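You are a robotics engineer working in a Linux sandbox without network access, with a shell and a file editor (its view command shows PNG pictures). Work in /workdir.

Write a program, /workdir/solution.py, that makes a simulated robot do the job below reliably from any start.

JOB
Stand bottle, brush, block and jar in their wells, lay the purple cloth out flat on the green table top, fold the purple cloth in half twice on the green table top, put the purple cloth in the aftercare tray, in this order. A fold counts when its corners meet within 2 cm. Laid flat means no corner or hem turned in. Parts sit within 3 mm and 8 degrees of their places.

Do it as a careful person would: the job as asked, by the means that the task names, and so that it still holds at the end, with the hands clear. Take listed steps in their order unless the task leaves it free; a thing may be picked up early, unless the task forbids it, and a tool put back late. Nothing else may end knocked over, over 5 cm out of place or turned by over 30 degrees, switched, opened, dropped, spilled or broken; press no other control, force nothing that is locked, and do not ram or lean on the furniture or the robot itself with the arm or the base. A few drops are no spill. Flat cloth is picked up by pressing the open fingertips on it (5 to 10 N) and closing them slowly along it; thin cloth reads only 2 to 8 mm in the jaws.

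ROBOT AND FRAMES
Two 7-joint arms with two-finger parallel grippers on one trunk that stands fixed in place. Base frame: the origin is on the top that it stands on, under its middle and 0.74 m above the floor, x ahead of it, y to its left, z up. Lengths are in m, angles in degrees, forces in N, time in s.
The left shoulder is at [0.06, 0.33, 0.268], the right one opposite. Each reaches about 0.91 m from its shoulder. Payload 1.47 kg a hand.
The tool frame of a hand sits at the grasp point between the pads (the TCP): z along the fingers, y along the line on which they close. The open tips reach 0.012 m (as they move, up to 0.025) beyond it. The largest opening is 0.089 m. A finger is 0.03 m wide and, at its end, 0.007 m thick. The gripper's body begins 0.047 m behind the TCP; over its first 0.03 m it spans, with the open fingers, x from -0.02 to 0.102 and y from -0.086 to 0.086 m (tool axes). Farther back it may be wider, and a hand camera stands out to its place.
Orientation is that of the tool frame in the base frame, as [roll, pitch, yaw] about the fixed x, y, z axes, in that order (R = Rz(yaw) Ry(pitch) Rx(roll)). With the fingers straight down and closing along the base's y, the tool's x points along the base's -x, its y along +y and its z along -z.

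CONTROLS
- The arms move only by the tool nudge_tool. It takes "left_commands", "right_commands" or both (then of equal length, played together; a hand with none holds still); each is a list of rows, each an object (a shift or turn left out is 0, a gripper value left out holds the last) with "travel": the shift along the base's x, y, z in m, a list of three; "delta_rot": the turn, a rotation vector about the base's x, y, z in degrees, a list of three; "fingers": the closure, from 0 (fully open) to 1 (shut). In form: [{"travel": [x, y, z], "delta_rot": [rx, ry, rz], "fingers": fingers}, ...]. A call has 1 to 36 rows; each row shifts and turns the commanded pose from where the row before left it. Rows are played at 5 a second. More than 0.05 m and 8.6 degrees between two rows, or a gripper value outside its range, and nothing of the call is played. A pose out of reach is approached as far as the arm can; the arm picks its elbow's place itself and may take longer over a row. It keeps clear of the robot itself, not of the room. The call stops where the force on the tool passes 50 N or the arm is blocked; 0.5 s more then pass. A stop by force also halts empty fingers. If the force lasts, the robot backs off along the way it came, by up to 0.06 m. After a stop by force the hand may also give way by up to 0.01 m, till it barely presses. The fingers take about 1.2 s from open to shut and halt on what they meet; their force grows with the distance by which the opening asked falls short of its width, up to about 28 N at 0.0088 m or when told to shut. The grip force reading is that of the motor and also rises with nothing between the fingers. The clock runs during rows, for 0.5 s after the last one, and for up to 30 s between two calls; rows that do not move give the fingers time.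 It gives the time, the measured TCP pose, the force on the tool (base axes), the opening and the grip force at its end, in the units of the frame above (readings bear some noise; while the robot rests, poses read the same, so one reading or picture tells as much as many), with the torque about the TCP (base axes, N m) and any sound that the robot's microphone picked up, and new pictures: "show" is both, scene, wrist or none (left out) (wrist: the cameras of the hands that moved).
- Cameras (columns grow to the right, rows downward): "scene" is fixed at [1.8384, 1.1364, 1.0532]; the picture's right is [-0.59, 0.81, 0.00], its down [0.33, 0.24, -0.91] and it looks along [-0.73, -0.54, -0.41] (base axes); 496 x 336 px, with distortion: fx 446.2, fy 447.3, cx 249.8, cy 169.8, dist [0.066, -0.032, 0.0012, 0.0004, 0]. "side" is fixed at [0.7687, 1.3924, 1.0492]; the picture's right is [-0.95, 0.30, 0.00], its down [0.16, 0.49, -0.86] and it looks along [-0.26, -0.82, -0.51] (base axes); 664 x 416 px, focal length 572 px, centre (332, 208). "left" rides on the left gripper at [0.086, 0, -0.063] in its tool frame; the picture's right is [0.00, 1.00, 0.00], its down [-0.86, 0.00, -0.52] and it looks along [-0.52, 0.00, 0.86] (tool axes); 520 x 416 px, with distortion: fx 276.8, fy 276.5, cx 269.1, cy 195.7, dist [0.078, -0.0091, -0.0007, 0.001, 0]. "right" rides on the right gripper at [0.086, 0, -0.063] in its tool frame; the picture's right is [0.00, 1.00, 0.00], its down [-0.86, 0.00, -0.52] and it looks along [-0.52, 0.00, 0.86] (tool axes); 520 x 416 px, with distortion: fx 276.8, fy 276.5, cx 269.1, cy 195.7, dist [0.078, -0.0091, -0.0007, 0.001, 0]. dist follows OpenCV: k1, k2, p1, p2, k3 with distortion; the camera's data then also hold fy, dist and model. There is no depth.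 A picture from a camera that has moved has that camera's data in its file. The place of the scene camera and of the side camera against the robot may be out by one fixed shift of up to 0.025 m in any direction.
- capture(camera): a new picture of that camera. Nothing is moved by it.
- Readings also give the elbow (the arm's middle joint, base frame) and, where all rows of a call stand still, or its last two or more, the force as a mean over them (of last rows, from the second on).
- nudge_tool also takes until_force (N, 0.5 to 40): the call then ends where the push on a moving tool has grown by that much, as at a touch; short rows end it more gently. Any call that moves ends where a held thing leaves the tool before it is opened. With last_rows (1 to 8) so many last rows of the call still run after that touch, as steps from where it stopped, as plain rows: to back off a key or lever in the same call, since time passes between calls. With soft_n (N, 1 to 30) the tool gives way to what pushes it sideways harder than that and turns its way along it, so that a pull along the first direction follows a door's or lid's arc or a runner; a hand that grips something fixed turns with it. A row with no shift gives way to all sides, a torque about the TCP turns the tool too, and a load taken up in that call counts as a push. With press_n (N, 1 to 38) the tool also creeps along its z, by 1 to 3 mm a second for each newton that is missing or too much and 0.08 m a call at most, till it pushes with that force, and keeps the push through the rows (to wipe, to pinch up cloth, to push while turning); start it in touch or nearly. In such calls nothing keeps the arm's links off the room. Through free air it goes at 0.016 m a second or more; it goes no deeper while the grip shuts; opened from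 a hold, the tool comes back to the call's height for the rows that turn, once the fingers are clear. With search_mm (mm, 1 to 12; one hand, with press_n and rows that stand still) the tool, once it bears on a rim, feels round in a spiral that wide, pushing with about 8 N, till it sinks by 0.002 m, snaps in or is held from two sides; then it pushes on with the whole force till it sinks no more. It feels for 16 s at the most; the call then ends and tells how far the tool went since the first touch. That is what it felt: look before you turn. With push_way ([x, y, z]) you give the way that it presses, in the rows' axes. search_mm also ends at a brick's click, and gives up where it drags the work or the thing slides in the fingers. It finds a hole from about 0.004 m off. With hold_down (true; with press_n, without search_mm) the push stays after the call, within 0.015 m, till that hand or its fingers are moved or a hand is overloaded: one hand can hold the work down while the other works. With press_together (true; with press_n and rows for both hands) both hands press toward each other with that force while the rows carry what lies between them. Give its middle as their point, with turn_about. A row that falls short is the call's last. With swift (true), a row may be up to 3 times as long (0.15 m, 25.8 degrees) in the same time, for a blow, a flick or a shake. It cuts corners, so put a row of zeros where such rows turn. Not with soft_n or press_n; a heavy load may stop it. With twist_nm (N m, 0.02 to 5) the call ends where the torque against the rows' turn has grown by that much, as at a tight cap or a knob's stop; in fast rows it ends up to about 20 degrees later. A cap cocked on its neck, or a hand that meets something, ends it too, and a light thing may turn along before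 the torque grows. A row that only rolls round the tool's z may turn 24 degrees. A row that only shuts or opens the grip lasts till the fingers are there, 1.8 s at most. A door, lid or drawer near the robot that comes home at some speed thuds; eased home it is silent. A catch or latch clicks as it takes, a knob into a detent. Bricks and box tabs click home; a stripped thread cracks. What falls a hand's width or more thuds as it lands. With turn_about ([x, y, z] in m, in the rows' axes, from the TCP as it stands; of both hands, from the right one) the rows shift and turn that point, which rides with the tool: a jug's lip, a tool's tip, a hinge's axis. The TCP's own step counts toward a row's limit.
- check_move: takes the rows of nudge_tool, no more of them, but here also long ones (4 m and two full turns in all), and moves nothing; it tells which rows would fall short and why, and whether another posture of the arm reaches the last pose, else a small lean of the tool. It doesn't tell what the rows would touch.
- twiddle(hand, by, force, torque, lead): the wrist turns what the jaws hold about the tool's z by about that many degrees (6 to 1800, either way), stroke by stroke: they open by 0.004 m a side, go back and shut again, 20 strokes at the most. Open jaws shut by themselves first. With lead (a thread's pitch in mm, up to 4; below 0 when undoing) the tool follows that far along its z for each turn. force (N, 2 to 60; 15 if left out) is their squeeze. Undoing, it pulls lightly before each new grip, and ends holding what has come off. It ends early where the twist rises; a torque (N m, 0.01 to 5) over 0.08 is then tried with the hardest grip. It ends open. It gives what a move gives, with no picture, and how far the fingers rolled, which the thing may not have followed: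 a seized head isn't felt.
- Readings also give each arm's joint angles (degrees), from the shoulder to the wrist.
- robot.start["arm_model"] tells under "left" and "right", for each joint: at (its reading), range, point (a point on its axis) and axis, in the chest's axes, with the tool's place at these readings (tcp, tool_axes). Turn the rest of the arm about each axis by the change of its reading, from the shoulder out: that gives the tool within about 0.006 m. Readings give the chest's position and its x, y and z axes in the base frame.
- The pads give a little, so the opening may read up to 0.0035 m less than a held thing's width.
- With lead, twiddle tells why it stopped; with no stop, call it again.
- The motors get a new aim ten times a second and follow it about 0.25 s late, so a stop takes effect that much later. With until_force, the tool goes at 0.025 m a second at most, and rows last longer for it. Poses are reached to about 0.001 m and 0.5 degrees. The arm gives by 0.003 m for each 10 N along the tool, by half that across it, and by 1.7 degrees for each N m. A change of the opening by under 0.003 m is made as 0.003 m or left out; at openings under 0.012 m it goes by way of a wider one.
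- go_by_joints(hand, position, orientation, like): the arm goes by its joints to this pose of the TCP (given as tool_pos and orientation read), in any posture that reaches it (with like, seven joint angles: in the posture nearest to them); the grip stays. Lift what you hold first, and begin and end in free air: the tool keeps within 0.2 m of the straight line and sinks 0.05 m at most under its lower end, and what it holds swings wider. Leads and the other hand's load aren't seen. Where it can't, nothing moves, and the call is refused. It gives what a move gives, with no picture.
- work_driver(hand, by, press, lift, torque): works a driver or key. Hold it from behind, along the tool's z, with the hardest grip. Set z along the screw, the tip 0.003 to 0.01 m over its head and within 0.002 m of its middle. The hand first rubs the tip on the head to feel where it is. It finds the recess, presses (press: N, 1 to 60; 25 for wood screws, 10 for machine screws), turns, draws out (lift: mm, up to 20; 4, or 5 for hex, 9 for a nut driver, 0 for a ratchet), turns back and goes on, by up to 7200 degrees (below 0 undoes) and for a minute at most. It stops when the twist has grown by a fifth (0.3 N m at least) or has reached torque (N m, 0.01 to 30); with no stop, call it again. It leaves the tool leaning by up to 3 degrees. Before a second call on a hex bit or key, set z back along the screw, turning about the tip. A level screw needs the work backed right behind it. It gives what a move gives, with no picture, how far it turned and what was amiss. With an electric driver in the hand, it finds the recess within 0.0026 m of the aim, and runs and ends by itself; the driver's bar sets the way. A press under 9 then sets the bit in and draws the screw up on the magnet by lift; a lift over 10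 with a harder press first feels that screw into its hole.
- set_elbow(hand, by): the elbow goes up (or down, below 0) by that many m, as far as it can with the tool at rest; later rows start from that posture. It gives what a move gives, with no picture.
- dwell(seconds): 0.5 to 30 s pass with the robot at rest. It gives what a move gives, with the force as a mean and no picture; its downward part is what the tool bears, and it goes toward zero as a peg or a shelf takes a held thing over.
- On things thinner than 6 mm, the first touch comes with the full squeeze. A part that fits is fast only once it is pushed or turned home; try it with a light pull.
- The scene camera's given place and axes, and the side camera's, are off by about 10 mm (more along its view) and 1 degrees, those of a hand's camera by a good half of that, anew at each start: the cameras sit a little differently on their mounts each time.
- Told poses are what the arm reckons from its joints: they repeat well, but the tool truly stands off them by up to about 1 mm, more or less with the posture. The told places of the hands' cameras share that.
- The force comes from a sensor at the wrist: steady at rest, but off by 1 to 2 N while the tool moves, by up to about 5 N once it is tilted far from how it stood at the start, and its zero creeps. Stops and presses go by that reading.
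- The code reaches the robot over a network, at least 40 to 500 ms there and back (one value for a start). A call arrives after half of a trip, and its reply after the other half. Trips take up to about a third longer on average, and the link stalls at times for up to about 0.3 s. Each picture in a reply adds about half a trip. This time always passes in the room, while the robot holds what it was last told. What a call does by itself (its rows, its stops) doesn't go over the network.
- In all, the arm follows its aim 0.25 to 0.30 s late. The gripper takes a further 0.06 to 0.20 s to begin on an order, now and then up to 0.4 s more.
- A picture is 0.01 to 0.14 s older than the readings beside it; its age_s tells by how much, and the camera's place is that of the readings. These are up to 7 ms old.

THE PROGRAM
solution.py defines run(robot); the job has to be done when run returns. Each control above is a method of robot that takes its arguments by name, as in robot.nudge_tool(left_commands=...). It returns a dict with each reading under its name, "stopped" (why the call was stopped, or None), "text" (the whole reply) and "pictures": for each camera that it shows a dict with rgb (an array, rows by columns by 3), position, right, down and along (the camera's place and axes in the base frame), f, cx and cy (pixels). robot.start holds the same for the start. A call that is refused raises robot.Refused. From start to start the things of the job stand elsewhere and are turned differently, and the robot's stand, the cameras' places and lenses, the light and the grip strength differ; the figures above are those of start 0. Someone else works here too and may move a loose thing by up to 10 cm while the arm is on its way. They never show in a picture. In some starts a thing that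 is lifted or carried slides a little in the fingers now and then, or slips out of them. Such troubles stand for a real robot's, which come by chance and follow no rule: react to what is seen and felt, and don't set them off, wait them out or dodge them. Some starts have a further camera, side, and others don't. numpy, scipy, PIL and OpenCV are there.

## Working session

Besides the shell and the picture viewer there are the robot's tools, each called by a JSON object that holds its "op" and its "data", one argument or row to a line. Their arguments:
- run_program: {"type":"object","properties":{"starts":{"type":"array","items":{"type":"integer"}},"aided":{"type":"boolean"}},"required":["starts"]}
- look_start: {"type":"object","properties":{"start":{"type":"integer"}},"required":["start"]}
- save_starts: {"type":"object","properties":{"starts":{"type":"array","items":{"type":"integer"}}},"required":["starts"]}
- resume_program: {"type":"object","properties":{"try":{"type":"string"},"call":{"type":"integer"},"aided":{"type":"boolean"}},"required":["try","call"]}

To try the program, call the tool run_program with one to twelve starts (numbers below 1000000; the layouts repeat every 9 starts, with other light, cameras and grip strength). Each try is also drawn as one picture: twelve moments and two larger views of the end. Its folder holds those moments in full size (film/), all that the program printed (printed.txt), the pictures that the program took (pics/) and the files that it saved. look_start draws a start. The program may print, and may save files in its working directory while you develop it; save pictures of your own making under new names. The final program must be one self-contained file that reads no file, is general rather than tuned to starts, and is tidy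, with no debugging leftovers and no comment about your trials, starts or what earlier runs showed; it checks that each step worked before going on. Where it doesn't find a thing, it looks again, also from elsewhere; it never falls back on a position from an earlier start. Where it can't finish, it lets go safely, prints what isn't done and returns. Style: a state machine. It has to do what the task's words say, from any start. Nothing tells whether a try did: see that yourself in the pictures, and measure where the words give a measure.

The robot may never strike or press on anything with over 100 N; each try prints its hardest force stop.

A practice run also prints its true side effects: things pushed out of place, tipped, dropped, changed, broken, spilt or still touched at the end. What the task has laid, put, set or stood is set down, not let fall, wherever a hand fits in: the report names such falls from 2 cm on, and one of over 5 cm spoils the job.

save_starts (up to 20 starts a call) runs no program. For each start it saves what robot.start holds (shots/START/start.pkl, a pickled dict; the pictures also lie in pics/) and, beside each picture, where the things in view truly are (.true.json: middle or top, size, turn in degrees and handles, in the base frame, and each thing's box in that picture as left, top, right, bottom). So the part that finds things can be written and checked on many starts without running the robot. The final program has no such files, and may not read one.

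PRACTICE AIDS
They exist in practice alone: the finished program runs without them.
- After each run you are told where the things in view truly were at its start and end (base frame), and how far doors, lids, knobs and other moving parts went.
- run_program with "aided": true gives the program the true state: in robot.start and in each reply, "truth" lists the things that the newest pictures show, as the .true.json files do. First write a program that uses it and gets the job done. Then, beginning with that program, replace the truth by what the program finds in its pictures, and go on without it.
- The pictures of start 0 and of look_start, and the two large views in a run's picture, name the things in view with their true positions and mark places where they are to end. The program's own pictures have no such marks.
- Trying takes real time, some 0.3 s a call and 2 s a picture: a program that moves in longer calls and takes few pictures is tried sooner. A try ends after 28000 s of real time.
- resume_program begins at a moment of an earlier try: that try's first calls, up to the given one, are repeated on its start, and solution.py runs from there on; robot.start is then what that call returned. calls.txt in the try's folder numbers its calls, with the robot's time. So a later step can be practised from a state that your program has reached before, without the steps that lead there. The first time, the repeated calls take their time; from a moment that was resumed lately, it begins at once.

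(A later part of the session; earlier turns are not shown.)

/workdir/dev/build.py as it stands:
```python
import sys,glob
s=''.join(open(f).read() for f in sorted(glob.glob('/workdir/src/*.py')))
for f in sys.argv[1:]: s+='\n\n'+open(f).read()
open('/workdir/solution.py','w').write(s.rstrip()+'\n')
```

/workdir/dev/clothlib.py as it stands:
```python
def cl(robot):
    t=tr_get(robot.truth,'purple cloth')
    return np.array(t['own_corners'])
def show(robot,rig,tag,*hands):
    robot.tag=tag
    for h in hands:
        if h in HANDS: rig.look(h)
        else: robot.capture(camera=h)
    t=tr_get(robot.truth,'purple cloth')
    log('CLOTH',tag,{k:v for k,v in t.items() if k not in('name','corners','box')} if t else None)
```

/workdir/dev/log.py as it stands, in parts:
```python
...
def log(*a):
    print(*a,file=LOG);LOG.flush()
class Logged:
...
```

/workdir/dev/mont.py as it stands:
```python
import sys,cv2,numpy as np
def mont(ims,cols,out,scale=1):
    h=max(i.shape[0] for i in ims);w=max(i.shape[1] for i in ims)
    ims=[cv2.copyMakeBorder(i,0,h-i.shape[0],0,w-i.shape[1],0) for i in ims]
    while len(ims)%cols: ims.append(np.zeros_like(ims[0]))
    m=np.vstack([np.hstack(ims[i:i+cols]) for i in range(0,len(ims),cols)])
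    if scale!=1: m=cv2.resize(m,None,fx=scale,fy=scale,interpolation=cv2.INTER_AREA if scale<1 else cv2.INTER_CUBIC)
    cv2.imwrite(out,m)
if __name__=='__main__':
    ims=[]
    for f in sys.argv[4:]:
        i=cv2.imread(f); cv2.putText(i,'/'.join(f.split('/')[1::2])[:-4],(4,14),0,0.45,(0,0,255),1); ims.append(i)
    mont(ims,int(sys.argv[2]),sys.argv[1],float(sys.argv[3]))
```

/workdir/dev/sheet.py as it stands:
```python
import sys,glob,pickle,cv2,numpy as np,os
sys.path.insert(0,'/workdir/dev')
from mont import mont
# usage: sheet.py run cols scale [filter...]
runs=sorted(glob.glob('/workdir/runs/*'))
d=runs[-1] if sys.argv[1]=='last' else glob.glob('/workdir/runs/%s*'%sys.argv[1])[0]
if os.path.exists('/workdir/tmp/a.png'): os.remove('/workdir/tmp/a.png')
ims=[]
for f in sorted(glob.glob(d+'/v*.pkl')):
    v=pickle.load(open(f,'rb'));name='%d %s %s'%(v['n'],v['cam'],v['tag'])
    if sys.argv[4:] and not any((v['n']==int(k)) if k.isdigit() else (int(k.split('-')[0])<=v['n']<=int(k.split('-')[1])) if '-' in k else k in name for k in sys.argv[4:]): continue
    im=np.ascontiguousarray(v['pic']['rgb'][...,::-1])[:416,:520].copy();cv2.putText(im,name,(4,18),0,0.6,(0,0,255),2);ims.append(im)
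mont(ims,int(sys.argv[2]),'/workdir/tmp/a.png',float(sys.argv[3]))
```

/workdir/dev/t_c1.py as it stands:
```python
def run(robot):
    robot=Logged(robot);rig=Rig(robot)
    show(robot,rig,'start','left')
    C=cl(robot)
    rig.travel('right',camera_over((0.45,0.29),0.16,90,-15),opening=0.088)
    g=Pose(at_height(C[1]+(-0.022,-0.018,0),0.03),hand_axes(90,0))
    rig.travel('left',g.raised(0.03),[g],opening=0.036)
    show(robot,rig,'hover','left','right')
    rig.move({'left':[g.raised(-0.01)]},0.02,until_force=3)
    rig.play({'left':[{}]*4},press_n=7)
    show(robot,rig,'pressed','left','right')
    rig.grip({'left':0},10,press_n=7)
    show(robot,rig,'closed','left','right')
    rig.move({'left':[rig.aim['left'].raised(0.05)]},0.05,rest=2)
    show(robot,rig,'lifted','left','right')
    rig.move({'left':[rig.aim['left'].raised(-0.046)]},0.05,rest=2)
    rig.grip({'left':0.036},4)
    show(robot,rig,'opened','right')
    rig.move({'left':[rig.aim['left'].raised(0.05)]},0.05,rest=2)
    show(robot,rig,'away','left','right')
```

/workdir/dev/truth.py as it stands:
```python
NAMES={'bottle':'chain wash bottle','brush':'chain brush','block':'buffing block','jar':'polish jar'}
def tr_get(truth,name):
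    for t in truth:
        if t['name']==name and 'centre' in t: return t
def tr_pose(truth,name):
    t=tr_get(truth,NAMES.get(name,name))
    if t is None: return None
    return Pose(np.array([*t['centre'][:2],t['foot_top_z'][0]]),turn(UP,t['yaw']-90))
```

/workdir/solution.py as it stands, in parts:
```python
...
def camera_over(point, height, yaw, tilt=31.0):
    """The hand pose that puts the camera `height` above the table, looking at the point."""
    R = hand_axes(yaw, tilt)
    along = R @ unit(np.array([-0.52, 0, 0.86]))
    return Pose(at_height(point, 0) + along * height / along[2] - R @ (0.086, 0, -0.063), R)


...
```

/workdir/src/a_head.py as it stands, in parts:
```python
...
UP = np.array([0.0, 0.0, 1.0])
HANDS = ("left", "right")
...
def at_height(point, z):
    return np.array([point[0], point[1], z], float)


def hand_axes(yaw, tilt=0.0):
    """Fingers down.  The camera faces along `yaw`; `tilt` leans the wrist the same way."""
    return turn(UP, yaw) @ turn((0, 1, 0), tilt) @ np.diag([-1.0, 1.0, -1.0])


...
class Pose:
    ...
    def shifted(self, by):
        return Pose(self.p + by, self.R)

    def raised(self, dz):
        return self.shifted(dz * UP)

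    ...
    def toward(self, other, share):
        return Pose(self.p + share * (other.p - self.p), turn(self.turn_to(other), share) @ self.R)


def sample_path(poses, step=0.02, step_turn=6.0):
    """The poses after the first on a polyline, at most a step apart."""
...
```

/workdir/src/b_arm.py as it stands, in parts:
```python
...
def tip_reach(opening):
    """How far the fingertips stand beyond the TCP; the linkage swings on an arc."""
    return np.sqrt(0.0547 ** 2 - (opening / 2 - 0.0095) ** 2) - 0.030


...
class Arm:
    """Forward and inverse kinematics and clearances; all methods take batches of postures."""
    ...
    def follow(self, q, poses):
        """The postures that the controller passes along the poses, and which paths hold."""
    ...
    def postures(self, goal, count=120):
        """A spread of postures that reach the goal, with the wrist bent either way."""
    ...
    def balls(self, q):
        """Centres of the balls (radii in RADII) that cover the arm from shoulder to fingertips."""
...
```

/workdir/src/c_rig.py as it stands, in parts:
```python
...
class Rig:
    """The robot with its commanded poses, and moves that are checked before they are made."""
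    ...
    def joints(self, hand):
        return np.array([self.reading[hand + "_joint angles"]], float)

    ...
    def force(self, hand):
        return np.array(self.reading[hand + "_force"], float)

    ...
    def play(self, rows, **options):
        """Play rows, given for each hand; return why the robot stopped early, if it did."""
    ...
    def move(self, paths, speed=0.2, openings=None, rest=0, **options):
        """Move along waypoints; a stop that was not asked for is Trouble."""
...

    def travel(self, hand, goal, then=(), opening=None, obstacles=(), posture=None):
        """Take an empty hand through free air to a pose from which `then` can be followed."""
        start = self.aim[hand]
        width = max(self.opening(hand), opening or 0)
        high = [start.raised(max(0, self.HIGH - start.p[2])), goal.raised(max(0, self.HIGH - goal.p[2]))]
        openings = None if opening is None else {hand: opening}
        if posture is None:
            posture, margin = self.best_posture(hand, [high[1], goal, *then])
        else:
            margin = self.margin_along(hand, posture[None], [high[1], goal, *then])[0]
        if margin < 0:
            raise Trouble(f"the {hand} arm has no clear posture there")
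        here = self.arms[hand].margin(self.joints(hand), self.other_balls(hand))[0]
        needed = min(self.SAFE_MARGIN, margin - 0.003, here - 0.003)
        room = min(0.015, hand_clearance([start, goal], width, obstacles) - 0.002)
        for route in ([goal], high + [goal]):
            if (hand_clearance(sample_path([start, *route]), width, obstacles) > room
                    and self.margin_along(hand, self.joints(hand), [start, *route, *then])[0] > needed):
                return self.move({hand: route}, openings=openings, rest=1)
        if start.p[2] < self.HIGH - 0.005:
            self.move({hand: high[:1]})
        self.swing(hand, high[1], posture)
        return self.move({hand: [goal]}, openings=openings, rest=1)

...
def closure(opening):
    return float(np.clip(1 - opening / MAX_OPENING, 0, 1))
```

View /workdir/tmp/a.png

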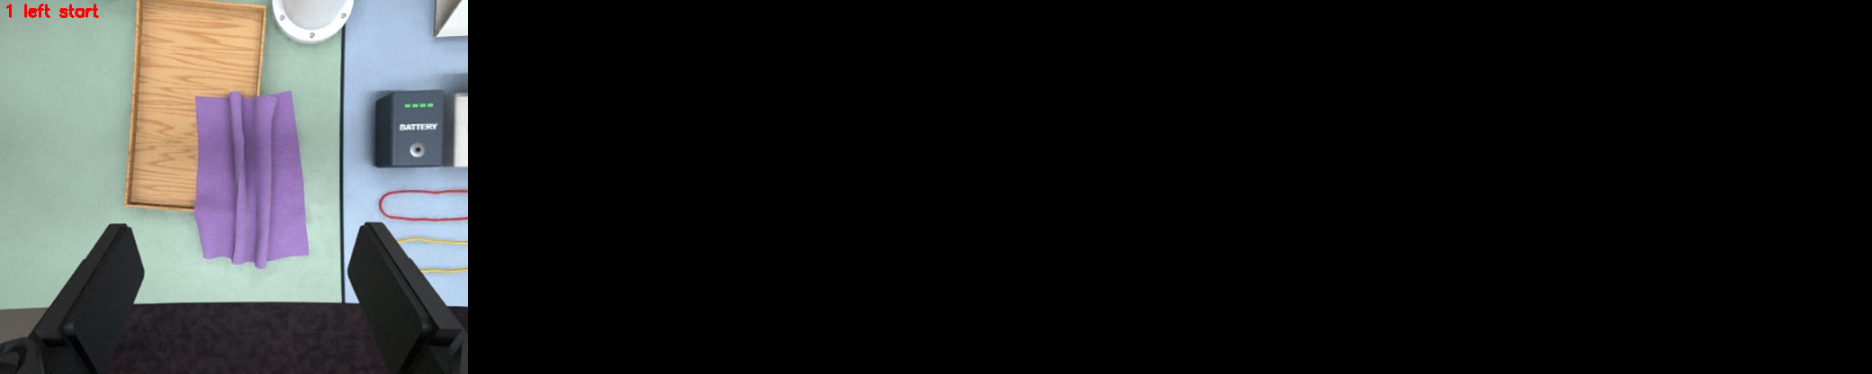

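```bash
cd /workdir; python3 - <<'E'
s=open('dev/t_c1.py').read()
a="    rig.travel('right',camera_over((0.45,0.29),0.16,90,-15),opening=0.088)\n"
s=s.replace(a,"").replace("    show(robot,rig,'hover'","    rig.travel('right',Pose(np.array([0.50,0.13,0.10]),hand_axes(100,-20)),opening=0.088)\n    show(robot,rig,'hover'")
open('dev/t_c1.py','w').write(s)
E
python3 dev/build.py dev/log.py dev/truth.py dev/clothlib.py dev/t_c1.py
```

```text
(no output)
```

{"op": "resume_program", "data": {
  "try": "005_start0",
  "call": 85,
  "aided": true
}}

```text
start 0: the program ran to its end; ended at 197 s after 21 calls; force stops 0; side effects: none; picture: runs/007_start0/film.png
truly, at the start (base frame, m): aftercare tray middle [0.339, -0.394, 0.014], turned 86.0 degrees; chain wash bottle middle [0.187, -0.213, 0.04], turned 103.0 degrees; chain brush middle [0.267, -0.153, 0.038], turned 98.0 degrees; buffing block middle [0.357, -0.254, 0.03], turned 100.0 degrees; polish jar middle [0.466, -0.193, 0.021], turned 91.0 degrees; purple cloth middle [0.341, 0.232, 0.013], its own corners [[0.457, 0.168, 0.001], [0.467, 0.328, 0.003], [0.196, 0.3, 0.001], [0.206, 0.143, 0.007]], 62% lying open; green table top top [0.185, -0.072, 0.0], turned -90.0 degrees; aftercare tray top [0.371, -0.396, 0.004], turned -94.0 degrees; wooden tray middle [0.228, 0.145, 0.009], turned 85.0 degrees
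truly, at the end (base frame, m): aftercare tray middle [0.338, -0.395, 0.014], turned 85.0 degrees; chain wash bottle middle [0.241, -0.455, 0.044], turned 57.0 degrees; chain brush middle [0.245, -0.412, 0.042], turned 78.0 degrees; buffing block middle [0.247, -0.375, 0.034], turned 86.0 degrees; polish jar middle [0.252, -0.327, 0.025], turned 91.0 degrees; purple cloth middle [0.346, 0.234, 0.012], its own corners [[0.456, 0.167, 0.001], [0.467, 0.34, 0.001], [0.21, 0.313, 0.001], [0.207, 0.143, 0.007]], 65% lying open; green table top top [0.185, -0.072, 0.0], turned -90.0 degrees; aftercare tray top [0.37, -0.398, 0.004], turned -95.0 degrees; yellow lead middle [0.465, 0.538, 0.003]; battery pack middle [0.27, 0.468, 0.025], turned 90.0 degrees; red lead middle [0.385, 0.538, 0.003]; wooden tray middle [0.228, 0.145, 0.009], turned 85.0 degrees; lens stand middle [0.269, 0.57, 0.055], turned 90.0 degrees; yellow plug middle [0.445, 0.661, 0.007], turned 14.0 degrees; yellow plug middle [0.485, 0.661, 0.007], turned 10.0 degrees; red plug middle [0.405, 0.671, 0.007], turned 8.0 degrees
```

```bash
cd /workdir; d=$(ls -d runs/* | tail -1); cat $d/log.txt | cut -c1-300; python3 dev/sheet.py last 4 0.9
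```

```text
  #1 capture left start
CLOTH start {'centre': [0.341, 0.232, 0.013], 'top_z': 0.038, 'own_corners': [[0.457, 0.168, 0.001], [0.467, 0.328, 0.003], [0.196, 0.3, 0.001], [0.206, 0.143, 0.007]], 'lies_open': 0.62}
  #2 172s nudge  l p[0.4456, 0.3103, 0.0599] F[-0.4, -0.1, 0.7] w0.0357 q[64, 5, -60, 146, 9, 32, -94]  
  #3 176s nudge  r p[0.4996, 0.1307, 0.0998] F[0.1, -0.2, 0.0] w0.0883 q[-96, -50, 122, 92, 68, 65, 84]  
  #4 capture left hover
  #5 capture right hover
CLOTH hover {'centre': [0.341, 0.232, 0.013], 'top_z': 0.038, 'own_corners': [[0.457, 0.168, 0.001], [0.467, 0.328, 0.003], [0.196, 0.3, 0.001], [0.206, 0.143, 0.007]], 'lies_open': 0.62}
  #6 179s nudge {'until_force': 3} l p[0.4459, 0.3103, 0.0265] F[-0.2, 0.0, 2.1] w0.0357 q[58, 14, -52, 145, 25, 28, -106] STOP stopped in row 12 (left hand): the force on the tool changed by as much as was asked 
  #7 180s nudge {'press_n': 7} l p[0.446, 0.3102, 0.0262] F[-1.6, 1.1, 9.3] w0.0361 q[58, 15, -52, 145, 25, 28, -106]  
  #8 capture left pressed
  #9 capture right pressed
CLOTH pressed {'centre': [0.341, 0.231, 0.013], 'top_z': 0.038, 'own_corners': [[0.457, 0.168, 0.001], [0.468, 0.327, 0.001], [0.196, 0.3, 0.001], [0.206, 0.143, 0.007]], 'lies_open': 0.62}
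  #10 186s nudge {'press_n': 7} l p[0.4459, 0.3104, 0.0265] F[-0.9, 0.7, 6.4] w0.0023 q[58, 14, -52, 145, 25, 28, -105]  
  #11 capture left closed
  #12 capture right closed
CLOTH closed {'centre': [0.346, 0.232, 0.012], 'top_z': 0.038, 'own_corners': [[0.456, 0.167, 0.001], [0.459, 0.329, 0.001], [0.206, 0.307, 0.001], [0.207, 0.143, 0.007]], 'lies_open': 0.62}
  #13 189s nudge  l p[0.4454, 0.3105, 0.0738] F[-0.3, -0.2, 0.5] w0.0023 q[66, 1, -63, 146, 1, 34, -88]  
  #14 capture left lifted
  #15 capture right lifted
CLOTH lifted {'centre': [0.347, 0.233, 0.018], 'top_z': 0.061, 'own_corners': [[0.456, 0.167, 0.001], [0.45, 0.33, 0.036], [0.214, 0.312, 0.001], [0.207, 0.143, 0.007]], 'lies_open': 0.63}
  #16 192s nudge  l p[0.4451, 0.3102, 0.0284] F[-0.2, -0.2, 0.5] w0.0023 q[60, 14, -54, 146, 25, 28, -105]  
  #17 194s nudge  l p[0.4451, 0.3102, 0.0282] F[-0.1, 0.0, 0.6] w0.0363 q[60, 14, -54, 146, 25, 28, -105]  
  #18 capture right opened
CLOTH opened {'centre': [0.346, 0.233, 0.012], 'top_z': 0.038, 'own_corners': [[0.456, 0.167, 0.001], [0.467, 0.34, 0.002], [0.21, 0.313, 0.001], [0.207, 0.143, 0.007]], 'lies_open': 0.65}
  #19 197s nudge  l p[0.4452, 0.3103, 0.0782] F[-0.2, -0.2, 0.4] w0.0363 q[69, -1, -66, 146, -2, 35, -86]  
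  #20 capture left away
  #21 capture right away
CLOTH away {'centre': [0.346, 0.234, 0.012], 'top_z': 0.038, 'own_corners': [[0.456, 0.167, 0.001], [0.467, 0.34, 0.001], [0.21, 0.313, 0.001], [0.207, 0.143, 0.007]], 'lies_open': 0.65}
```

View /workdir/tmp/a.png

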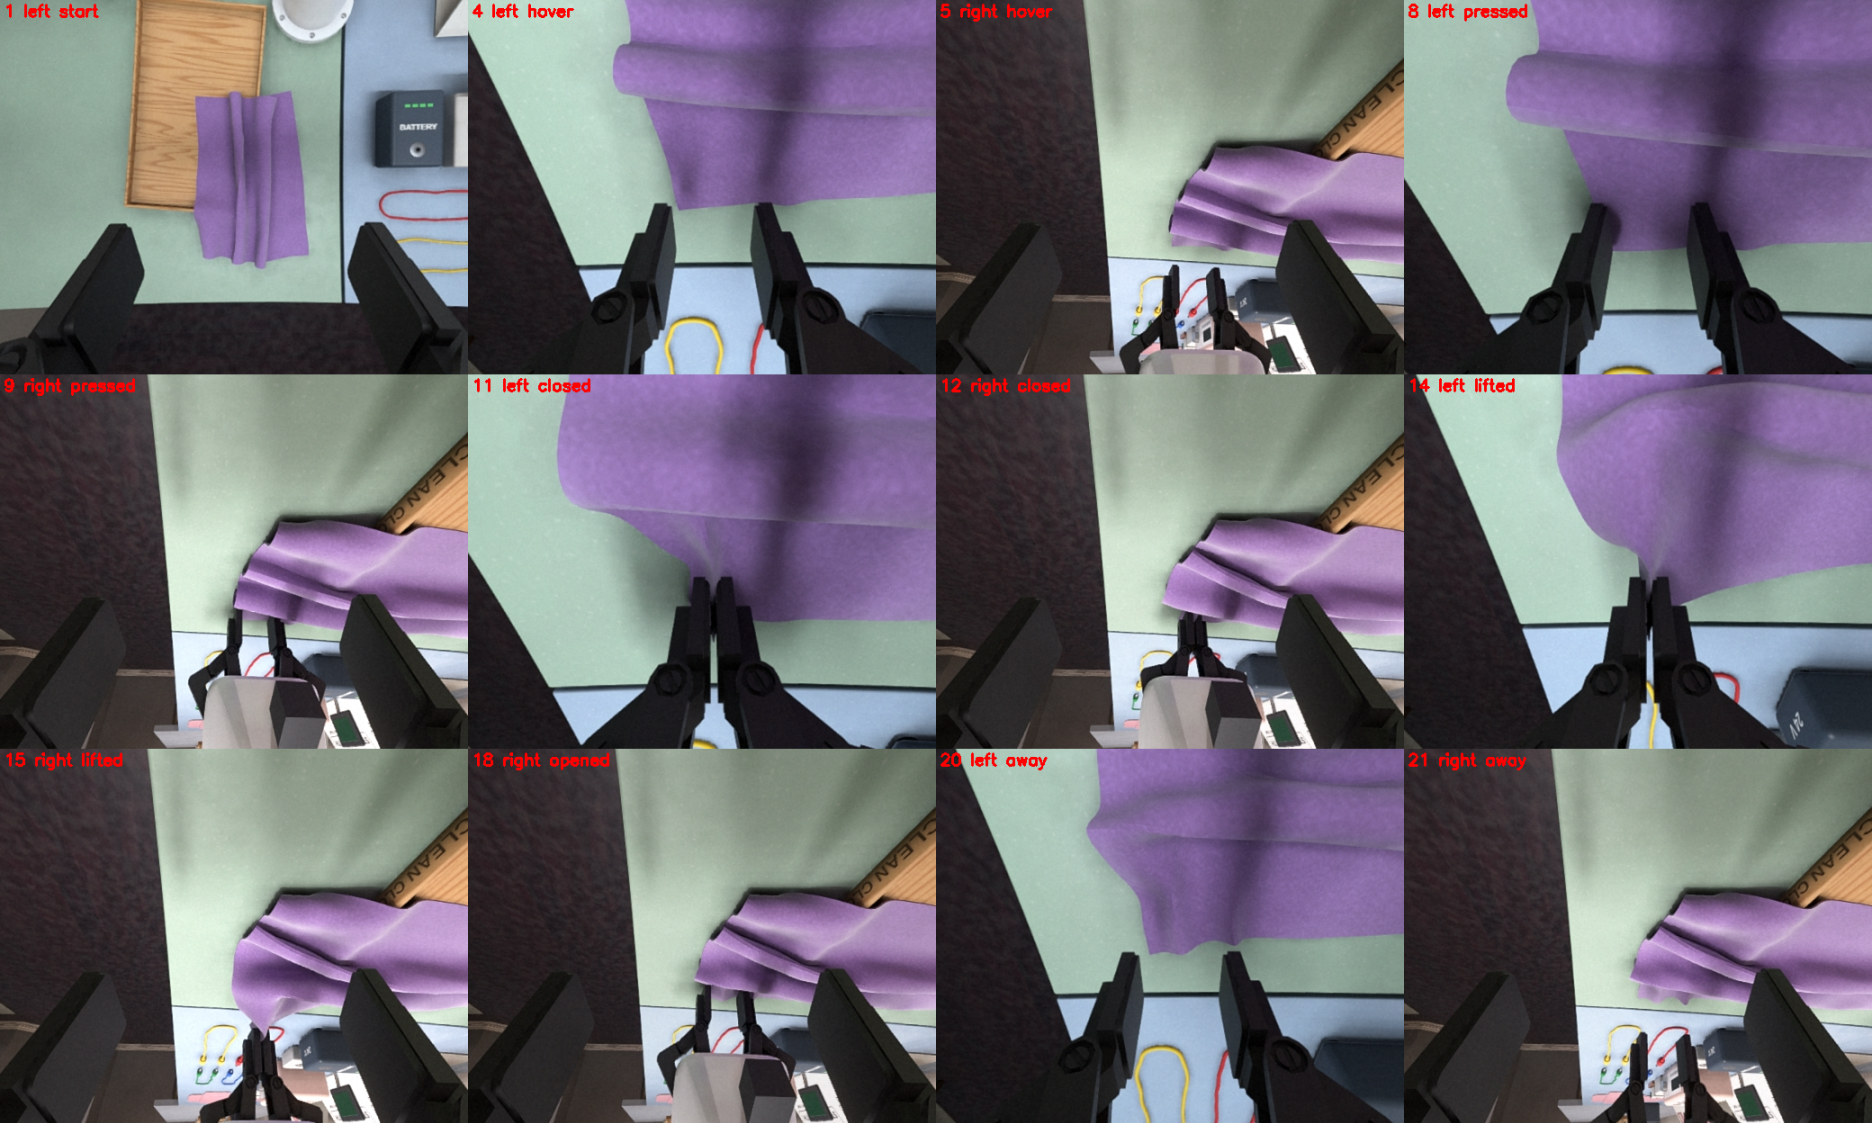

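```bash
cd /workdir; python3 - <<'E'
s=open('src/c_rig.py').read()
s=s.replace('''    def travel(self, hand,''','''    def best_pair(self, paths):
        """Postures at the paths' starts that let both arms follow them in step, and their margin."""
        counts = np.max([[len(sample_path([a, b])) for a, b in zip(p, p[1:])] for p in paths.values()], 0)
        choices = {}
        for hand, poses in paths.items():
            arm, now = self.arms[hand], self.joints(hand)
            continued, held = arm.follow(now, sample_path([self.aim[hand], poses[0]]))
            q = np.vstack([continued[held, -1], arm.postures(poses[0])])
            if not len(q):
                return None, -1.0
            steps = [a.toward(b, (k + 1) / n) for a, b, n in zip(poses, poses[1:], counts) for k in range(n)]
            path, held = arm.follow(q, steps)
            margins = np.where(held, arm.margin(path).min(1), -1.0)
            effort = 2e-5 * np.linalg.norm(q - now, axis=1)
            order = np.argsort(effort - np.minimum(margins, 1.5 * self.SAFE_MARGIN))[:12]
            choices[hand] = [(q[i], margins[i], effort[i], arm.balls(path[i])) for i in order]
        rated = []
        for left, right in itertools.product(choices["left"], choices["right"]):
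            apart = np.linalg.norm(left[3][:, :, None] - right[3][:, None], axis=-1)
            margin = min(left[1], right[1], (apart - Arm.RADII[:, None] - Arm.RADII).min())
            merit = min(margin, 1.5 * self.SAFE_MARGIN) - left[2] - right[2]
            rated.append((merit, {"left": left[0], "right": right[0]}, margin))
        return max(rated, key=lambda entry: entry[0])[1:]

    def travel(self, hand,''')
open('src/c_rig.py','w').write(s)
E
cat >> dev/clothlib.py <<'E'
def tip_pose(p,h,yaw,tilt=0,w=0.0):
    R=hand_axes(yaw,tilt)
    return Pose(at_height(p,h)-R[:,2]*tip_reach(w)+UP*0.015*abs(np.sin(np.radians(tilt))),R)
def pinch(rig,hand,inward,w=0.03,f=7,steps=8):
    rig.move({hand:[rig.aim[hand].raised(-0.06)]},0.025,until_force=3)
    rig.play({hand:[{}]*2},press_n=f)
    rows=[{'fingers':closure(x),'travel':(inward*w/2/steps).tolist()} for x in np.linspace(w,0,steps+1)[1:]]
    rig.play({hand:rows+[{}]},press_n=f)
def overview(robot,rig,tag,pt=(0.36,-0.13),h=0.36):
    rig.travel('left',Pose(np.array([0.42,0.2,0.2]),hand_axes(180)),opening=0.088)
    rig.travel('right',camera_over(pt,h,180,15),opening=0.088)
    show(robot,rig,tag,'right')
E
cat > dev/t_c2.py <<'E'
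def run(robot):
    robot=Logged(robot);rig=Rig(robot)
    show(robot,rig,'start','left')
    C=cl(robot);W=0.27;w=0.03;Y=np.array([0,1.,0])
    ins=0.006+w/2
    gl=C[1]+(-0.012,-ins,0);gr=C[0]+(-0.012,ins,0)
    span=W-2*(ins+w/2)
    yc=-0.13;xf=0.50
    def both(x,y,h,tilt=0,s=span): return {'left':tip_pose((x,y+s/2),h,180,tilt),'right':tip_pose((x,y-s/2),h,180,tilt)}
    yl=gl[1]-w/2
    path=[both(0.45,yl-span/2,0.05),both(0.38,yl-span/2,0.30,-20),both(0.34,yc,0.30,-30),both(xf-0.30,yc,0.29,-35),both(xf-0.27,yc,0.255,-35),both(xf-0.17,yc,0.19,-25),both(xf-0.08,yc,0.10,-10),both(xf-0.03,yc,0.025,0),both(xf-0.012,yc,0.004,0)]
    P={h:[p[h] for p in path] for h in HANDS}
    gR=tip_pose(gr,0.02,180);gL=tip_pose(gl,0.02,180)
    pulled=gR.shifted((0,-0.04,0.02))
    q,m=rig.best_pair({'left':[gL.raised(0.17-gL.p[2]),gL,*P['left']],'right':[pulled.raised(0.17-pulled.p[2]),pulled,*P['right']]});log(q,m)
    rig.travel('left',Pose(np.array([0.42,0.40,0.2]),hand_axes(180)),opening=w)
    rig.travel('right',gR,[pulled,*P['right']],opening=w)
    show(robot,rig,'hover','right')
    pinch(rig,'right',Y,w)
    rig.move({'right':[rig.aim['right'].raised(0.02),pulled]},0.08)
    rig.travel('left',gL,[],opening=w,posture=q['left'])
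    pinch(rig,'left',-Y,w)
    rig.move({h:P[h][:1] for h in HANDS},0.08,rest=2)
    show(robot,rig,'taut','left','scene')
    rig.move({h:P[h][1:3] for h in HANDS},0.12,rest=2)
    show(robot,rig,'hang','left','scene')
    rig.move({h:P[h][3:4] for h in HANDS},0.1,rest=4)
    rig.move({h:P[h][4:] for h in HANDS},0.1,rest=1)
    show(robot,rig,'down','left','scene')
    rig.play({h:[{'fingers':closure(x),'travel':(Y*s*w/2/4).tolist()} for x in np.linspace(0,w,5)[1:]]+[{}] for h,s in (('left',1),('right',-1))})
    rig.move({h:[rig.aim[h].raised(0.05)] for h in HANDS},0.08)
    show(robot,rig,'open','left')
    overview(robot,rig,'flat')
E
python3 dev/build.py dev/log.py dev/truth.py dev/clothlib.py dev/t_c2.py
```

```text
(no output)
```

{"op": "resume_program", "data": {
  "try": "005_start0",
  "call": 85,
  "aided": true
}}

```text
start 0: the program crashed; ended at 196 s after 14 calls; force stops 0; side effects: ck cloth is still touched; picture: runs/008_start0/film.png
truly, at the start (base frame, m): aftercare tray middle [0.339, -0.394, 0.014], turned 86.0 degrees; chain wash bottle middle [0.187, -0.213, 0.04], turned 103.0 degrees; chain brush middle [0.267, -0.153, 0.038], turned 98.0 degrees; buffing block middle [0.357, -0.254, 0.03], turned 100.0 degrees; polish jar middle [0.466, -0.193, 0.021], turned 91.0 degrees; purple cloth middle [0.341, 0.232, 0.013], its own corners [[0.457, 0.168, 0.001], [0.467, 0.328, 0.003], [0.196, 0.3, 0.001], [0.206, 0.143, 0.007]], 62% lying open; green table top top [0.185, -0.072, 0.0], turned -90.0 degrees; aftercare tray top [0.371, -0.396, 0.004], turned -94.0 degrees; wooden tray middle [0.228, 0.145, 0.009], turned 85.0 degrees
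truly, at the end (base frame, m): aftercare tray middle [0.338, -0.395, 0.014], turned 85.0 degrees; chain wash bottle middle [0.241, -0.455, 0.044], turned 57.0 degrees; chain brush middle [0.245, -0.412, 0.042], turned 78.0 degrees; buffing block middle [0.247, -0.375, 0.034], turned 86.0 degrees; polish jar middle [0.252, -0.327, 0.025], turned 91.0 degrees; purple cloth middle [0.344, 0.214, 0.014], its own corners [[0.448, 0.121, 0.004], [0.47, 0.293, 0.039], [0.203, 0.3, 0.001], [0.201, 0.142, 0.007]], 68% lying open; green table top top [0.185, -0.072, 0.0], turned -90.0 degrees; aftercare tray top [0.37, -0.398, 0.004], turned -95.0 degrees; wooden tray middle [0.228, 0.145, 0.009], turned 85.0 degrees; yellow lead middle [0.465, 0.538, 0.003]; battery pack middle [0.27, 0.468, 0.025], turned 90.0 degrees; red lead middle [0.385, 0.538, 0.003]; lens stand middle [0.269, 0.57, 0.055], turned 90.0 degrees; yellow plug middle [0.445, 0.661, 0.007], turned 14.0 degrees; yellow plug middle [0.485, 0.661, 0.007], turned 10.0 degrees; red plug middle [0.405, 0.671, 0.007], turned 8.0 degrees
Traceback (most recent call last):
  File "solution.py", line 729, in run
    rig.move({h:P[h][:1] for h in HANDS},0.08,rest=2)
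    ~~~~~~~~^^^^^^^^^^^^^^^^^^^^^^^^^^^^^^^^^^^^^^^^^
  File "solution.py", line 350, in move
    raise Trouble(stop)
<run_path>.Trouble: stopped in row 5 (right hand): the held thing left the tool; the commanded pose is now the measured one
```

```bash
cd /workdir; d=$(ls -d runs/* | tail -1); grep -v capture $d/log.txt | cut -c1-260; python3 dev/sheet.py last 4 0.8
```

```text
CLOTH start {'centre': [0.341, 0.232, 0.013], 'top_z': 0.038, 'own_corners': [[0.457, 0.168, 0.001], [0.467, 0.328, 0.003], [0.196, 0.3, 0.001], [0.206, 0.143, 0.007]], 'lies_open': 0.62}
{'left': array([ 55.11631914, -15.42795883, -50.00340565, 137.32358337,
       -14.65282325,  53.63961068,  14.95869846]), 'right': array([ 16.8201987 ,  40.58695733,  48.62702166,  82.83633139,
       -31.17025765,  70.62004375,  68.93650693])} 0.009030602688525464
  #2 174s nudge  l p[0.4193, 0.4005, 0.1999] F[-0.5, 0.0, 0.4] w0.0297 q[24, -22, -32, 140, -13, 59, 0]  
  #3 178s go_by  r p[0.445, 0.1892, 0.1687] F[0.4, -0.3, -0.1] w0.0492 q[25, 47, 46, 71, -33, 75, 70]  
  #4 180s nudge  r p[0.4447, 0.1892, 0.0453] F[0.0, 0.1, -0.1] w0.0304 q[26, 55, 40, 78, -37, 61, 73]  
CLOTH hover {'centre': [0.341, 0.231, 0.012], 'top_z': 0.038, 'own_corners': [[0.456, 0.167, 0.001], [0.467, 0.328, 0.003], [0.196, 0.3, 0.001], [0.206, 0.143, 0.007]], 'lies_open': 0.62}
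  #6 181s nudge {'until_force': 3} r p[0.4455, 0.1891, 0.0362] F[0.2, 0.0, -0.1] w0.0304 q[26, 56, 40, 78, -38, 60, 73] STOP stopped in row 4 (right hand): the force on the tool changed by as much as was asked 
  #7 182s nudge {'press_n': 7} r p[0.445, 0.1889, 0.0302] F[0.1, -0.1, 0.0] w0.0304 q[27, 56, 40, 78, -38, 59, 73]  
  #8 185s nudge {'press_n': 7} r p[0.4468, 0.2047, 0.0263] F[-0.3, -1.9, 6.7] w0.0021 q[29, 58, 39, 73, -38, 61, 73]  
  #9 187s nudge  r p[0.4431, 0.1484, 0.0587] F[0.0, -0.3, -0.2] w0.0016 q[20, 47, 41, 89, -35, 57, 72]  
  #10 189s nudge  l p[0.454, 0.3074, 0.0438] F[-0.5, -0.1, 0.5] w0.0297 q[31, 7, -27, 144, 7, 29, -2]  
  #11 191s nudge {'until_force': 3} l p[0.4545, 0.3078, 0.0269] F[-0.6, -0.1, 2.3] w0.0297 q[30, 11, -26, 144, 10, 26, -4] STOP stopped in row 6 (left hand): the force on the tool changed by as much as was asked 
  #12 192s nudge {'press_n': 7} l p[0.4553, 0.3075, 0.0269] F[-1.8, 0.2, 7.3] w0.0299 q[30, 11, -26, 144, 11, 26, -5]  
  #13 195s nudge {'press_n': 7} l p[0.4555, 0.2931, 0.0266] F[-0.5, 1.5, 7.4] w0.0028 q[31, 11, -25, 144, 11, 26, -3]  
  #14 196s nudge  l p[0.4494, 0.2915, 0.0654] F[-0.4, -0.1, 0.1] w0.0028 q[33, 3, -27, 145, 2, 33, 4] r p[0.4469, 0.1009, 0.0669] F[0.3, 0.0, -0.3] w0.0007 q[13, 40, 42, 99, -33, 53, 69] STOP stopped in row 5 (right hand): the held thing left the tool 
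```

View /workdir/tmp/a.png

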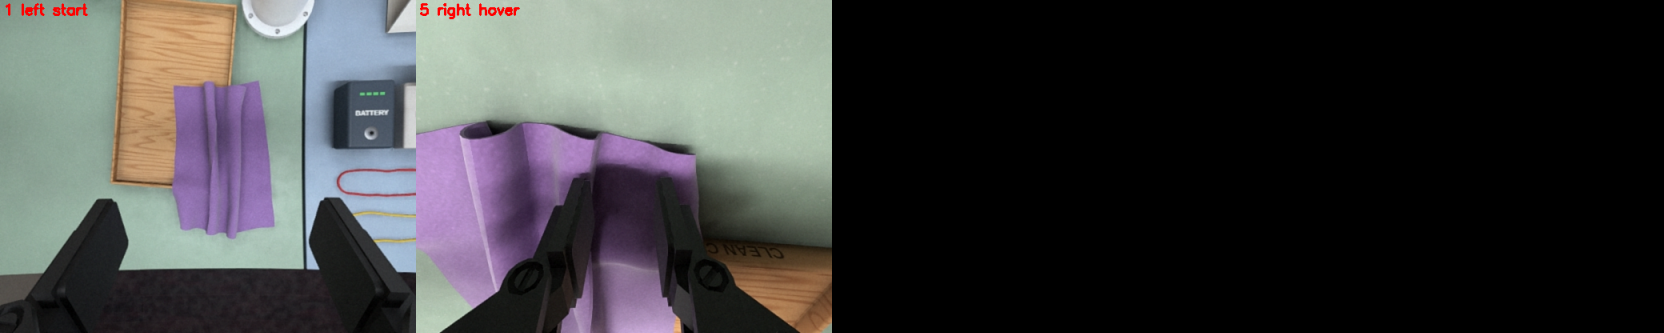

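```bash
cd /workdir; python3 - <<'E'
s=open('dev/clothlib.py').read()
s=s.replace("""    rig.move({hand:[rig.aim[hand].raised(-0.06)]},0.025,until_force=3)
    rig.play({hand:[{}]*2},press_n=f)
""","""    f0=rig.force(hand)
    rig.move({hand:[rig.aim[hand].raised(-0.06)]},0.025,until_force=5)
    for _ in range(8):
        rig.play({hand:[{}]*3},press_n=f)
        if (rig.force(hand)-f0)[2]>0.65*f: break
""")
open('dev/clothlib.py','w').write(s)
E
python3 dev/build.py dev/log.py dev/truth.py dev/clothlib.py dev/t_c2.py
```

```text
(no output)
```

{"op": "resume_program", "data": {
  "try": "005_start0",
  "call": 85,
  "aided": true
}}

```text
start 0: the program crashed; ended at 197 s after 14 calls; force stops 0; side effects: ck cloth is still touched; picture: runs/009_start0/film.png
truly, at the start (base frame, m): aftercare tray middle [0.339, -0.394, 0.014], turned 86.0 degrees; chain wash bottle middle [0.187, -0.213, 0.04], turned 103.0 degrees; chain brush middle [0.267, -0.153, 0.038], turned 98.0 degrees; buffing block middle [0.357, -0.254, 0.03], turned 100.0 degrees; polish jar middle [0.466, -0.193, 0.021], turned 91.0 degrees; purple cloth middle [0.341, 0.232, 0.013], its own corners [[0.457, 0.168, 0.001], [0.467, 0.328, 0.003], [0.196, 0.3, 0.001], [0.206, 0.143, 0.007]], 62% lying open; green table top top [0.185, -0.072, 0.0], turned -90.0 degrees; aftercare tray top [0.371, -0.396, 0.004], turned -94.0 degrees; wooden tray middle [0.228, 0.145, 0.009], turned 85.0 degrees
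truly, at the end (base frame, m): aftercare tray middle [0.338, -0.395, 0.014], turned 85.0 degrees; chain wash bottle middle [0.241, -0.455, 0.044], turned 57.0 degrees; chain brush middle [0.245, -0.412, 0.042], turned 78.0 degrees; buffing block middle [0.247, -0.375, 0.034], turned 86.0 degrees; polish jar middle [0.252, -0.327, 0.025], turned 91.0 degrees; purple cloth middle [0.37, 0.176, 0.016], its own corners [[0.474, 0.06, 0.006], [0.528, 0.246, 0.004], [0.259, 0.315, 0.001], [0.215, 0.118, 0.007]], 77% lying open; green table top top [0.185, -0.072, 0.0], turned -90.0 degrees; aftercare tray top [0.37, -0.398, 0.004], turned -95.0 degrees; wooden tray middle [0.228, 0.145, 0.009], turned 85.0 degrees; battery pack middle [0.27, 0.468, 0.025], turned 90.0 degrees; yellow lead middle [0.465, 0.538, 0.003]; red lead middle [0.385, 0.538, 0.003]; lens stand middle [0.269, 0.57, 0.055], turned 90.0 degrees; yellow plug middle [0.445, 0.661, 0.007], turned 14.0 degrees; yellow plug middle [0.485, 0.661, 0.007], turned 10.0 degrees; red plug middle [0.405, 0.671, 0.007], turned 8.0 degrees
Traceback (most recent call last):
  File "solution.py", line 732, in run
    rig.move({h:P[h][:1] for h in HANDS},0.08,rest=2)
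    ~~~~~~~~^^^^^^^^^^^^^^^^^^^^^^^^^^^^^^^^^^^^^^^^^
  File "solution.py", line 350, in move
    raise Trouble(stop)
<run_path>.Trouble: stopped in row 7 (left hand): the held thing left the tool; the commanded pose is now the measured one
```

```bash
cd /workdir; d=$(ls -d runs/* | tail -1); grep -v capture $d/log.txt | cut -c1-260 | tail -n +7; python3 dev/sheet.py last 4 0.8
```

```text
  #4 180s nudge  r p[0.4446, 0.1883, 0.0437] F[0.0, -0.4, -0.2] w0.0304 q[26, 55, 42, 78, -38, 61, 73]  
CLOTH hover {'centre': [0.341, 0.231, 0.012], 'top_z': 0.038, 'own_corners': [[0.456, 0.167, 0.001], [0.467, 0.328, 0.003], [0.196, 0.3, 0.001], [0.206, 0.143, 0.007]], 'lies_open': 0.62}
  #6 182s nudge {'until_force': 5} r p[0.4456, 0.1889, 0.0268] F[0.2, -0.2, 0.9] w0.0304 q[26, 57, 40, 78, -39, 60, 74] STOP stopped in row 6 (right hand): the force on the tool changed by as much as was asked 
  #7 183s nudge {'press_n': 7} r p[0.4458, 0.1899, 0.0265] F[-0.6, -1.7, 7.7] w0.0308 q[26, 57, 40, 78, -39, 60, 74]  
  #8 186s nudge {'press_n': 7} r p[0.4459, 0.2048, 0.0266] F[0.1, -1.9, 7.3] w0.0028 q[29, 59, 40, 74, -39, 61, 73]  
  #9 188s nudge  r p[0.444, 0.1473, 0.0587] F[0.0, -0.1, -0.4] w0.0023 q[19, 48, 42, 89, -36, 58, 72]  
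  #10 190s nudge  l p[0.4548, 0.3071, 0.0446] F[-0.2, -0.1, 0.4] w0.0297 q[31, 7, -27, 144, 7, 29, -2]  
  #11 192s nudge {'until_force': 5} l p[0.4553, 0.3079, 0.0269] F[-0.3, 0.2, 1.7] w0.0297 q[30, 11, -26, 144, 11, 26, -5] STOP stopped in row 6 (left hand): the force on the tool changed by as much as was asked 
  #12 193s nudge {'press_n': 7} l p[0.4559, 0.3069, 0.0265] F[-1.6, -0.3, 6.8] w0.0299 q[30, 11, -25, 144, 11, 26, -6]  
  #13 196s nudge {'press_n': 7} l p[0.456, 0.2929, 0.0266] F[0.0, 1.7, 7.2] w0.0023 q[31, 11, -25, 144, 11, 26, -3]  
  #14 197s nudge  l p[0.4478, 0.2914, 0.0703] F[-0.5, 0.1, 0.3] w0.0007 q[33, 2, -27, 145, 1, 34, 5] r p[0.4487, 0.0923, 0.0682] F[0.1, -0.3, -0.2] w0.0023 q[11, 40, 44, 100, -34, 54, 68] STOP stopped in row 7 (left hand): the held thing left the tool 
```

View /workdir/tmp/a.png

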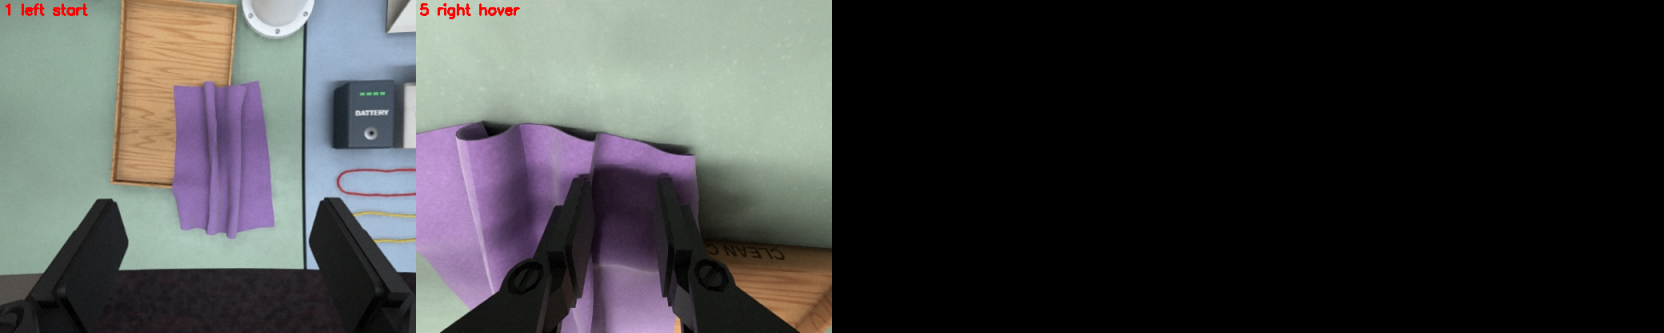

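```bash
cd /workdir; cat > dev/t_c3.py <<'E'
def run(robot):
    robot=Logged(robot);rig=Rig(robot)
    def both(s): return {'left':[tip_pose((0.45,0.29),0.05,180)],'right':[tip_pose((0.45,0.29-s),0.05,180)]}
    for s in np.arange(0.15,0.23,0.004):
        rig.move(both(s),0.05,rest=3)
        r=rig.reading;log('span %.3f'%s,r.get('left_mean force'),r.get('right_mean force'),r['left_grip_width'],r['right_grip_width'])
        if round(s*1000) in (162,174,186,198): show(robot,rig,'s%.3f'%s,'left')
E
python3 dev/build.py dev/log.py dev/truth.py dev/clothlib.py dev/t_c3.py; tail -3 runs/009*/calls.txt
```

```text
97 193.2 s nudge_tool
98 195.7 s nudge_tool
99 197.4 s nudge_tool
```

{"op": "resume_program", "data": {
  "try": "009_start0",
  "call": 98,
  "aided": true
}}

```text
start 0: the program crashed; ended at 210 s after 11 calls; force stops 0; side effects: ck cloth is still touched; picture: runs/010_start0/film.png
truly, at the start (base frame, m): aftercare tray middle [0.339, -0.394, 0.014], turned 86.0 degrees; chain wash bottle middle [0.187, -0.213, 0.04], turned 103.0 degrees; chain brush middle [0.267, -0.153, 0.038], turned 98.0 degrees; buffing block middle [0.357, -0.254, 0.03], turned 100.0 degrees; polish jar middle [0.466, -0.193, 0.021], turned 91.0 degrees; purple cloth middle [0.341, 0.232, 0.013], its own corners [[0.457, 0.168, 0.001], [0.467, 0.328, 0.003], [0.196, 0.3, 0.001], [0.206, 0.143, 0.007]], 62% lying open; green table top top [0.185, -0.072, 0.0], turned -90.0 degrees; aftercare tray top [0.371, -0.396, 0.004], turned -94.0 degrees; wooden tray middle [0.228, 0.145, 0.009], turned 85.0 degrees
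truly, at the end (base frame, m): aftercare tray middle [0.338, -0.395, 0.014], turned 85.0 degrees; chain wash bottle middle [0.241, -0.455, 0.044], turned 57.0 degrees; chain brush middle [0.245, -0.412, 0.042], turned 78.0 degrees; buffing block middle [0.247, -0.375, 0.034], turned 86.0 degrees; polish jar middle [0.252, -0.327, 0.025], turned 91.0 degrees; purple cloth middle [0.369, 0.186, 0.016], its own corners [[0.478, 0.082, 0.009], [0.526, 0.262, 0.003], [0.252, 0.318, 0.001], [0.218, 0.122, 0.007]], 75% lying open; green table top top [0.185, -0.072, 0.0], turned -90.0 degrees; aftercare tray top [0.37, -0.398, 0.004], turned -95.0 degrees; wooden tray middle [0.228, 0.145, 0.009], turned 85.0 degrees; battery pack middle [0.27, 0.468, 0.025], turned 90.0 degrees; yellow lead middle [0.465, 0.538, 0.003]; red lead middle [0.385, 0.538, 0.003]; lens stand middle [0.269, 0.57, 0.055], turned 90.0 degrees; yellow plug middle [0.445, 0.661, 0.007], turned 14.0 degrees; yellow plug middle [0.485, 0.661, 0.007], turned 10.0 degrees; red plug middle [0.405, 0.671, 0.007], turned 8.0 degrees
Traceback (most recent call last):
  File "solution.py", line 714, in run
    rig.move(both(s),0.05,rest=3)
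    ~~~~~~~~^^^^^^^^^^^^^^^^^^^^^
  File "solution.py", line 350, in move
    raise Trouble(stop)
<run_path>.Trouble: stopped in row 4 (left hand): the held thing left the tool; the commanded pose is now the measured one
```

```bash
cd /workdir; d=$(ls -d runs/* | tail -1); grep -E "span|STOP|CLOTH" $d/log.txt | cut -c1-260 ; python3 dev/sheet.py last 4 0.8
```

```text
span 0.150 [-0.37, -0.06, 0.38] [-0.15, -0.16, -0.11] 0.0021 0.0023
span 0.154 [-0.33, -0.07, 0.36] [0.08, -0.16, -0.14] 0.0021 0.0023
span 0.158 [-0.34, -0.26, 0.38] [0.12, -0.02, -0.14] 0.0021 0.0023
span 0.162 [-0.35, -0.88, 0.43] [0.02, 0.89, -0.04] 0.0023 0.0028
CLOTH s0.162 {'centre': [0.36, 0.201, 0.019], 'top_z': 0.06, 'own_corners': [[0.477, 0.108, 0.007], [0.474, 0.29, 0.049], [0.227, 0.309, 0.001], [0.216, 0.125, 0.007]], 'lies_open': 0.69}
span 0.166 [-0.36, -1.9, 0.45] [0.16, 1.87, -0.27] 0.0028 0.0028
span 0.170 [-0.38, -2.83, 0.47] [-0.08, 2.85, -0.1] 0.0032 0.0028
span 0.174 [-0.37, -2.84, 0.46] [-0.23, 2.77, -0.13] 0.0037 0.0028
CLOTH s0.174 {'centre': [0.363, 0.195, 0.019], 'top_z': 0.06, 'own_corners': [[0.478, 0.093, 0.008], [0.474, 0.287, 0.054], [0.238, 0.313, 0.001], [0.217, 0.124, 0.007]], 'lies_open': 0.68}
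span 0.178 [-0.37, -4.0, 0.5] [-0.01, 3.91, -0.22] 0.0039 0.0032
  #11 210s nudge  l p[0.4483, 0.2892, 0.0709] F[-0.3, -0.3, 0.1] w0.0000 q[33, 2, -27, 144, 1, 34, 5] r p[0.4494, 0.1079, 0.0735] F[-0.1, 0.1, 0.1] w0.0023 q[13, 41, 44, 97, -34, 55, 69] STOP stopped in row 4 (left hand): the held thing left the tool 
```

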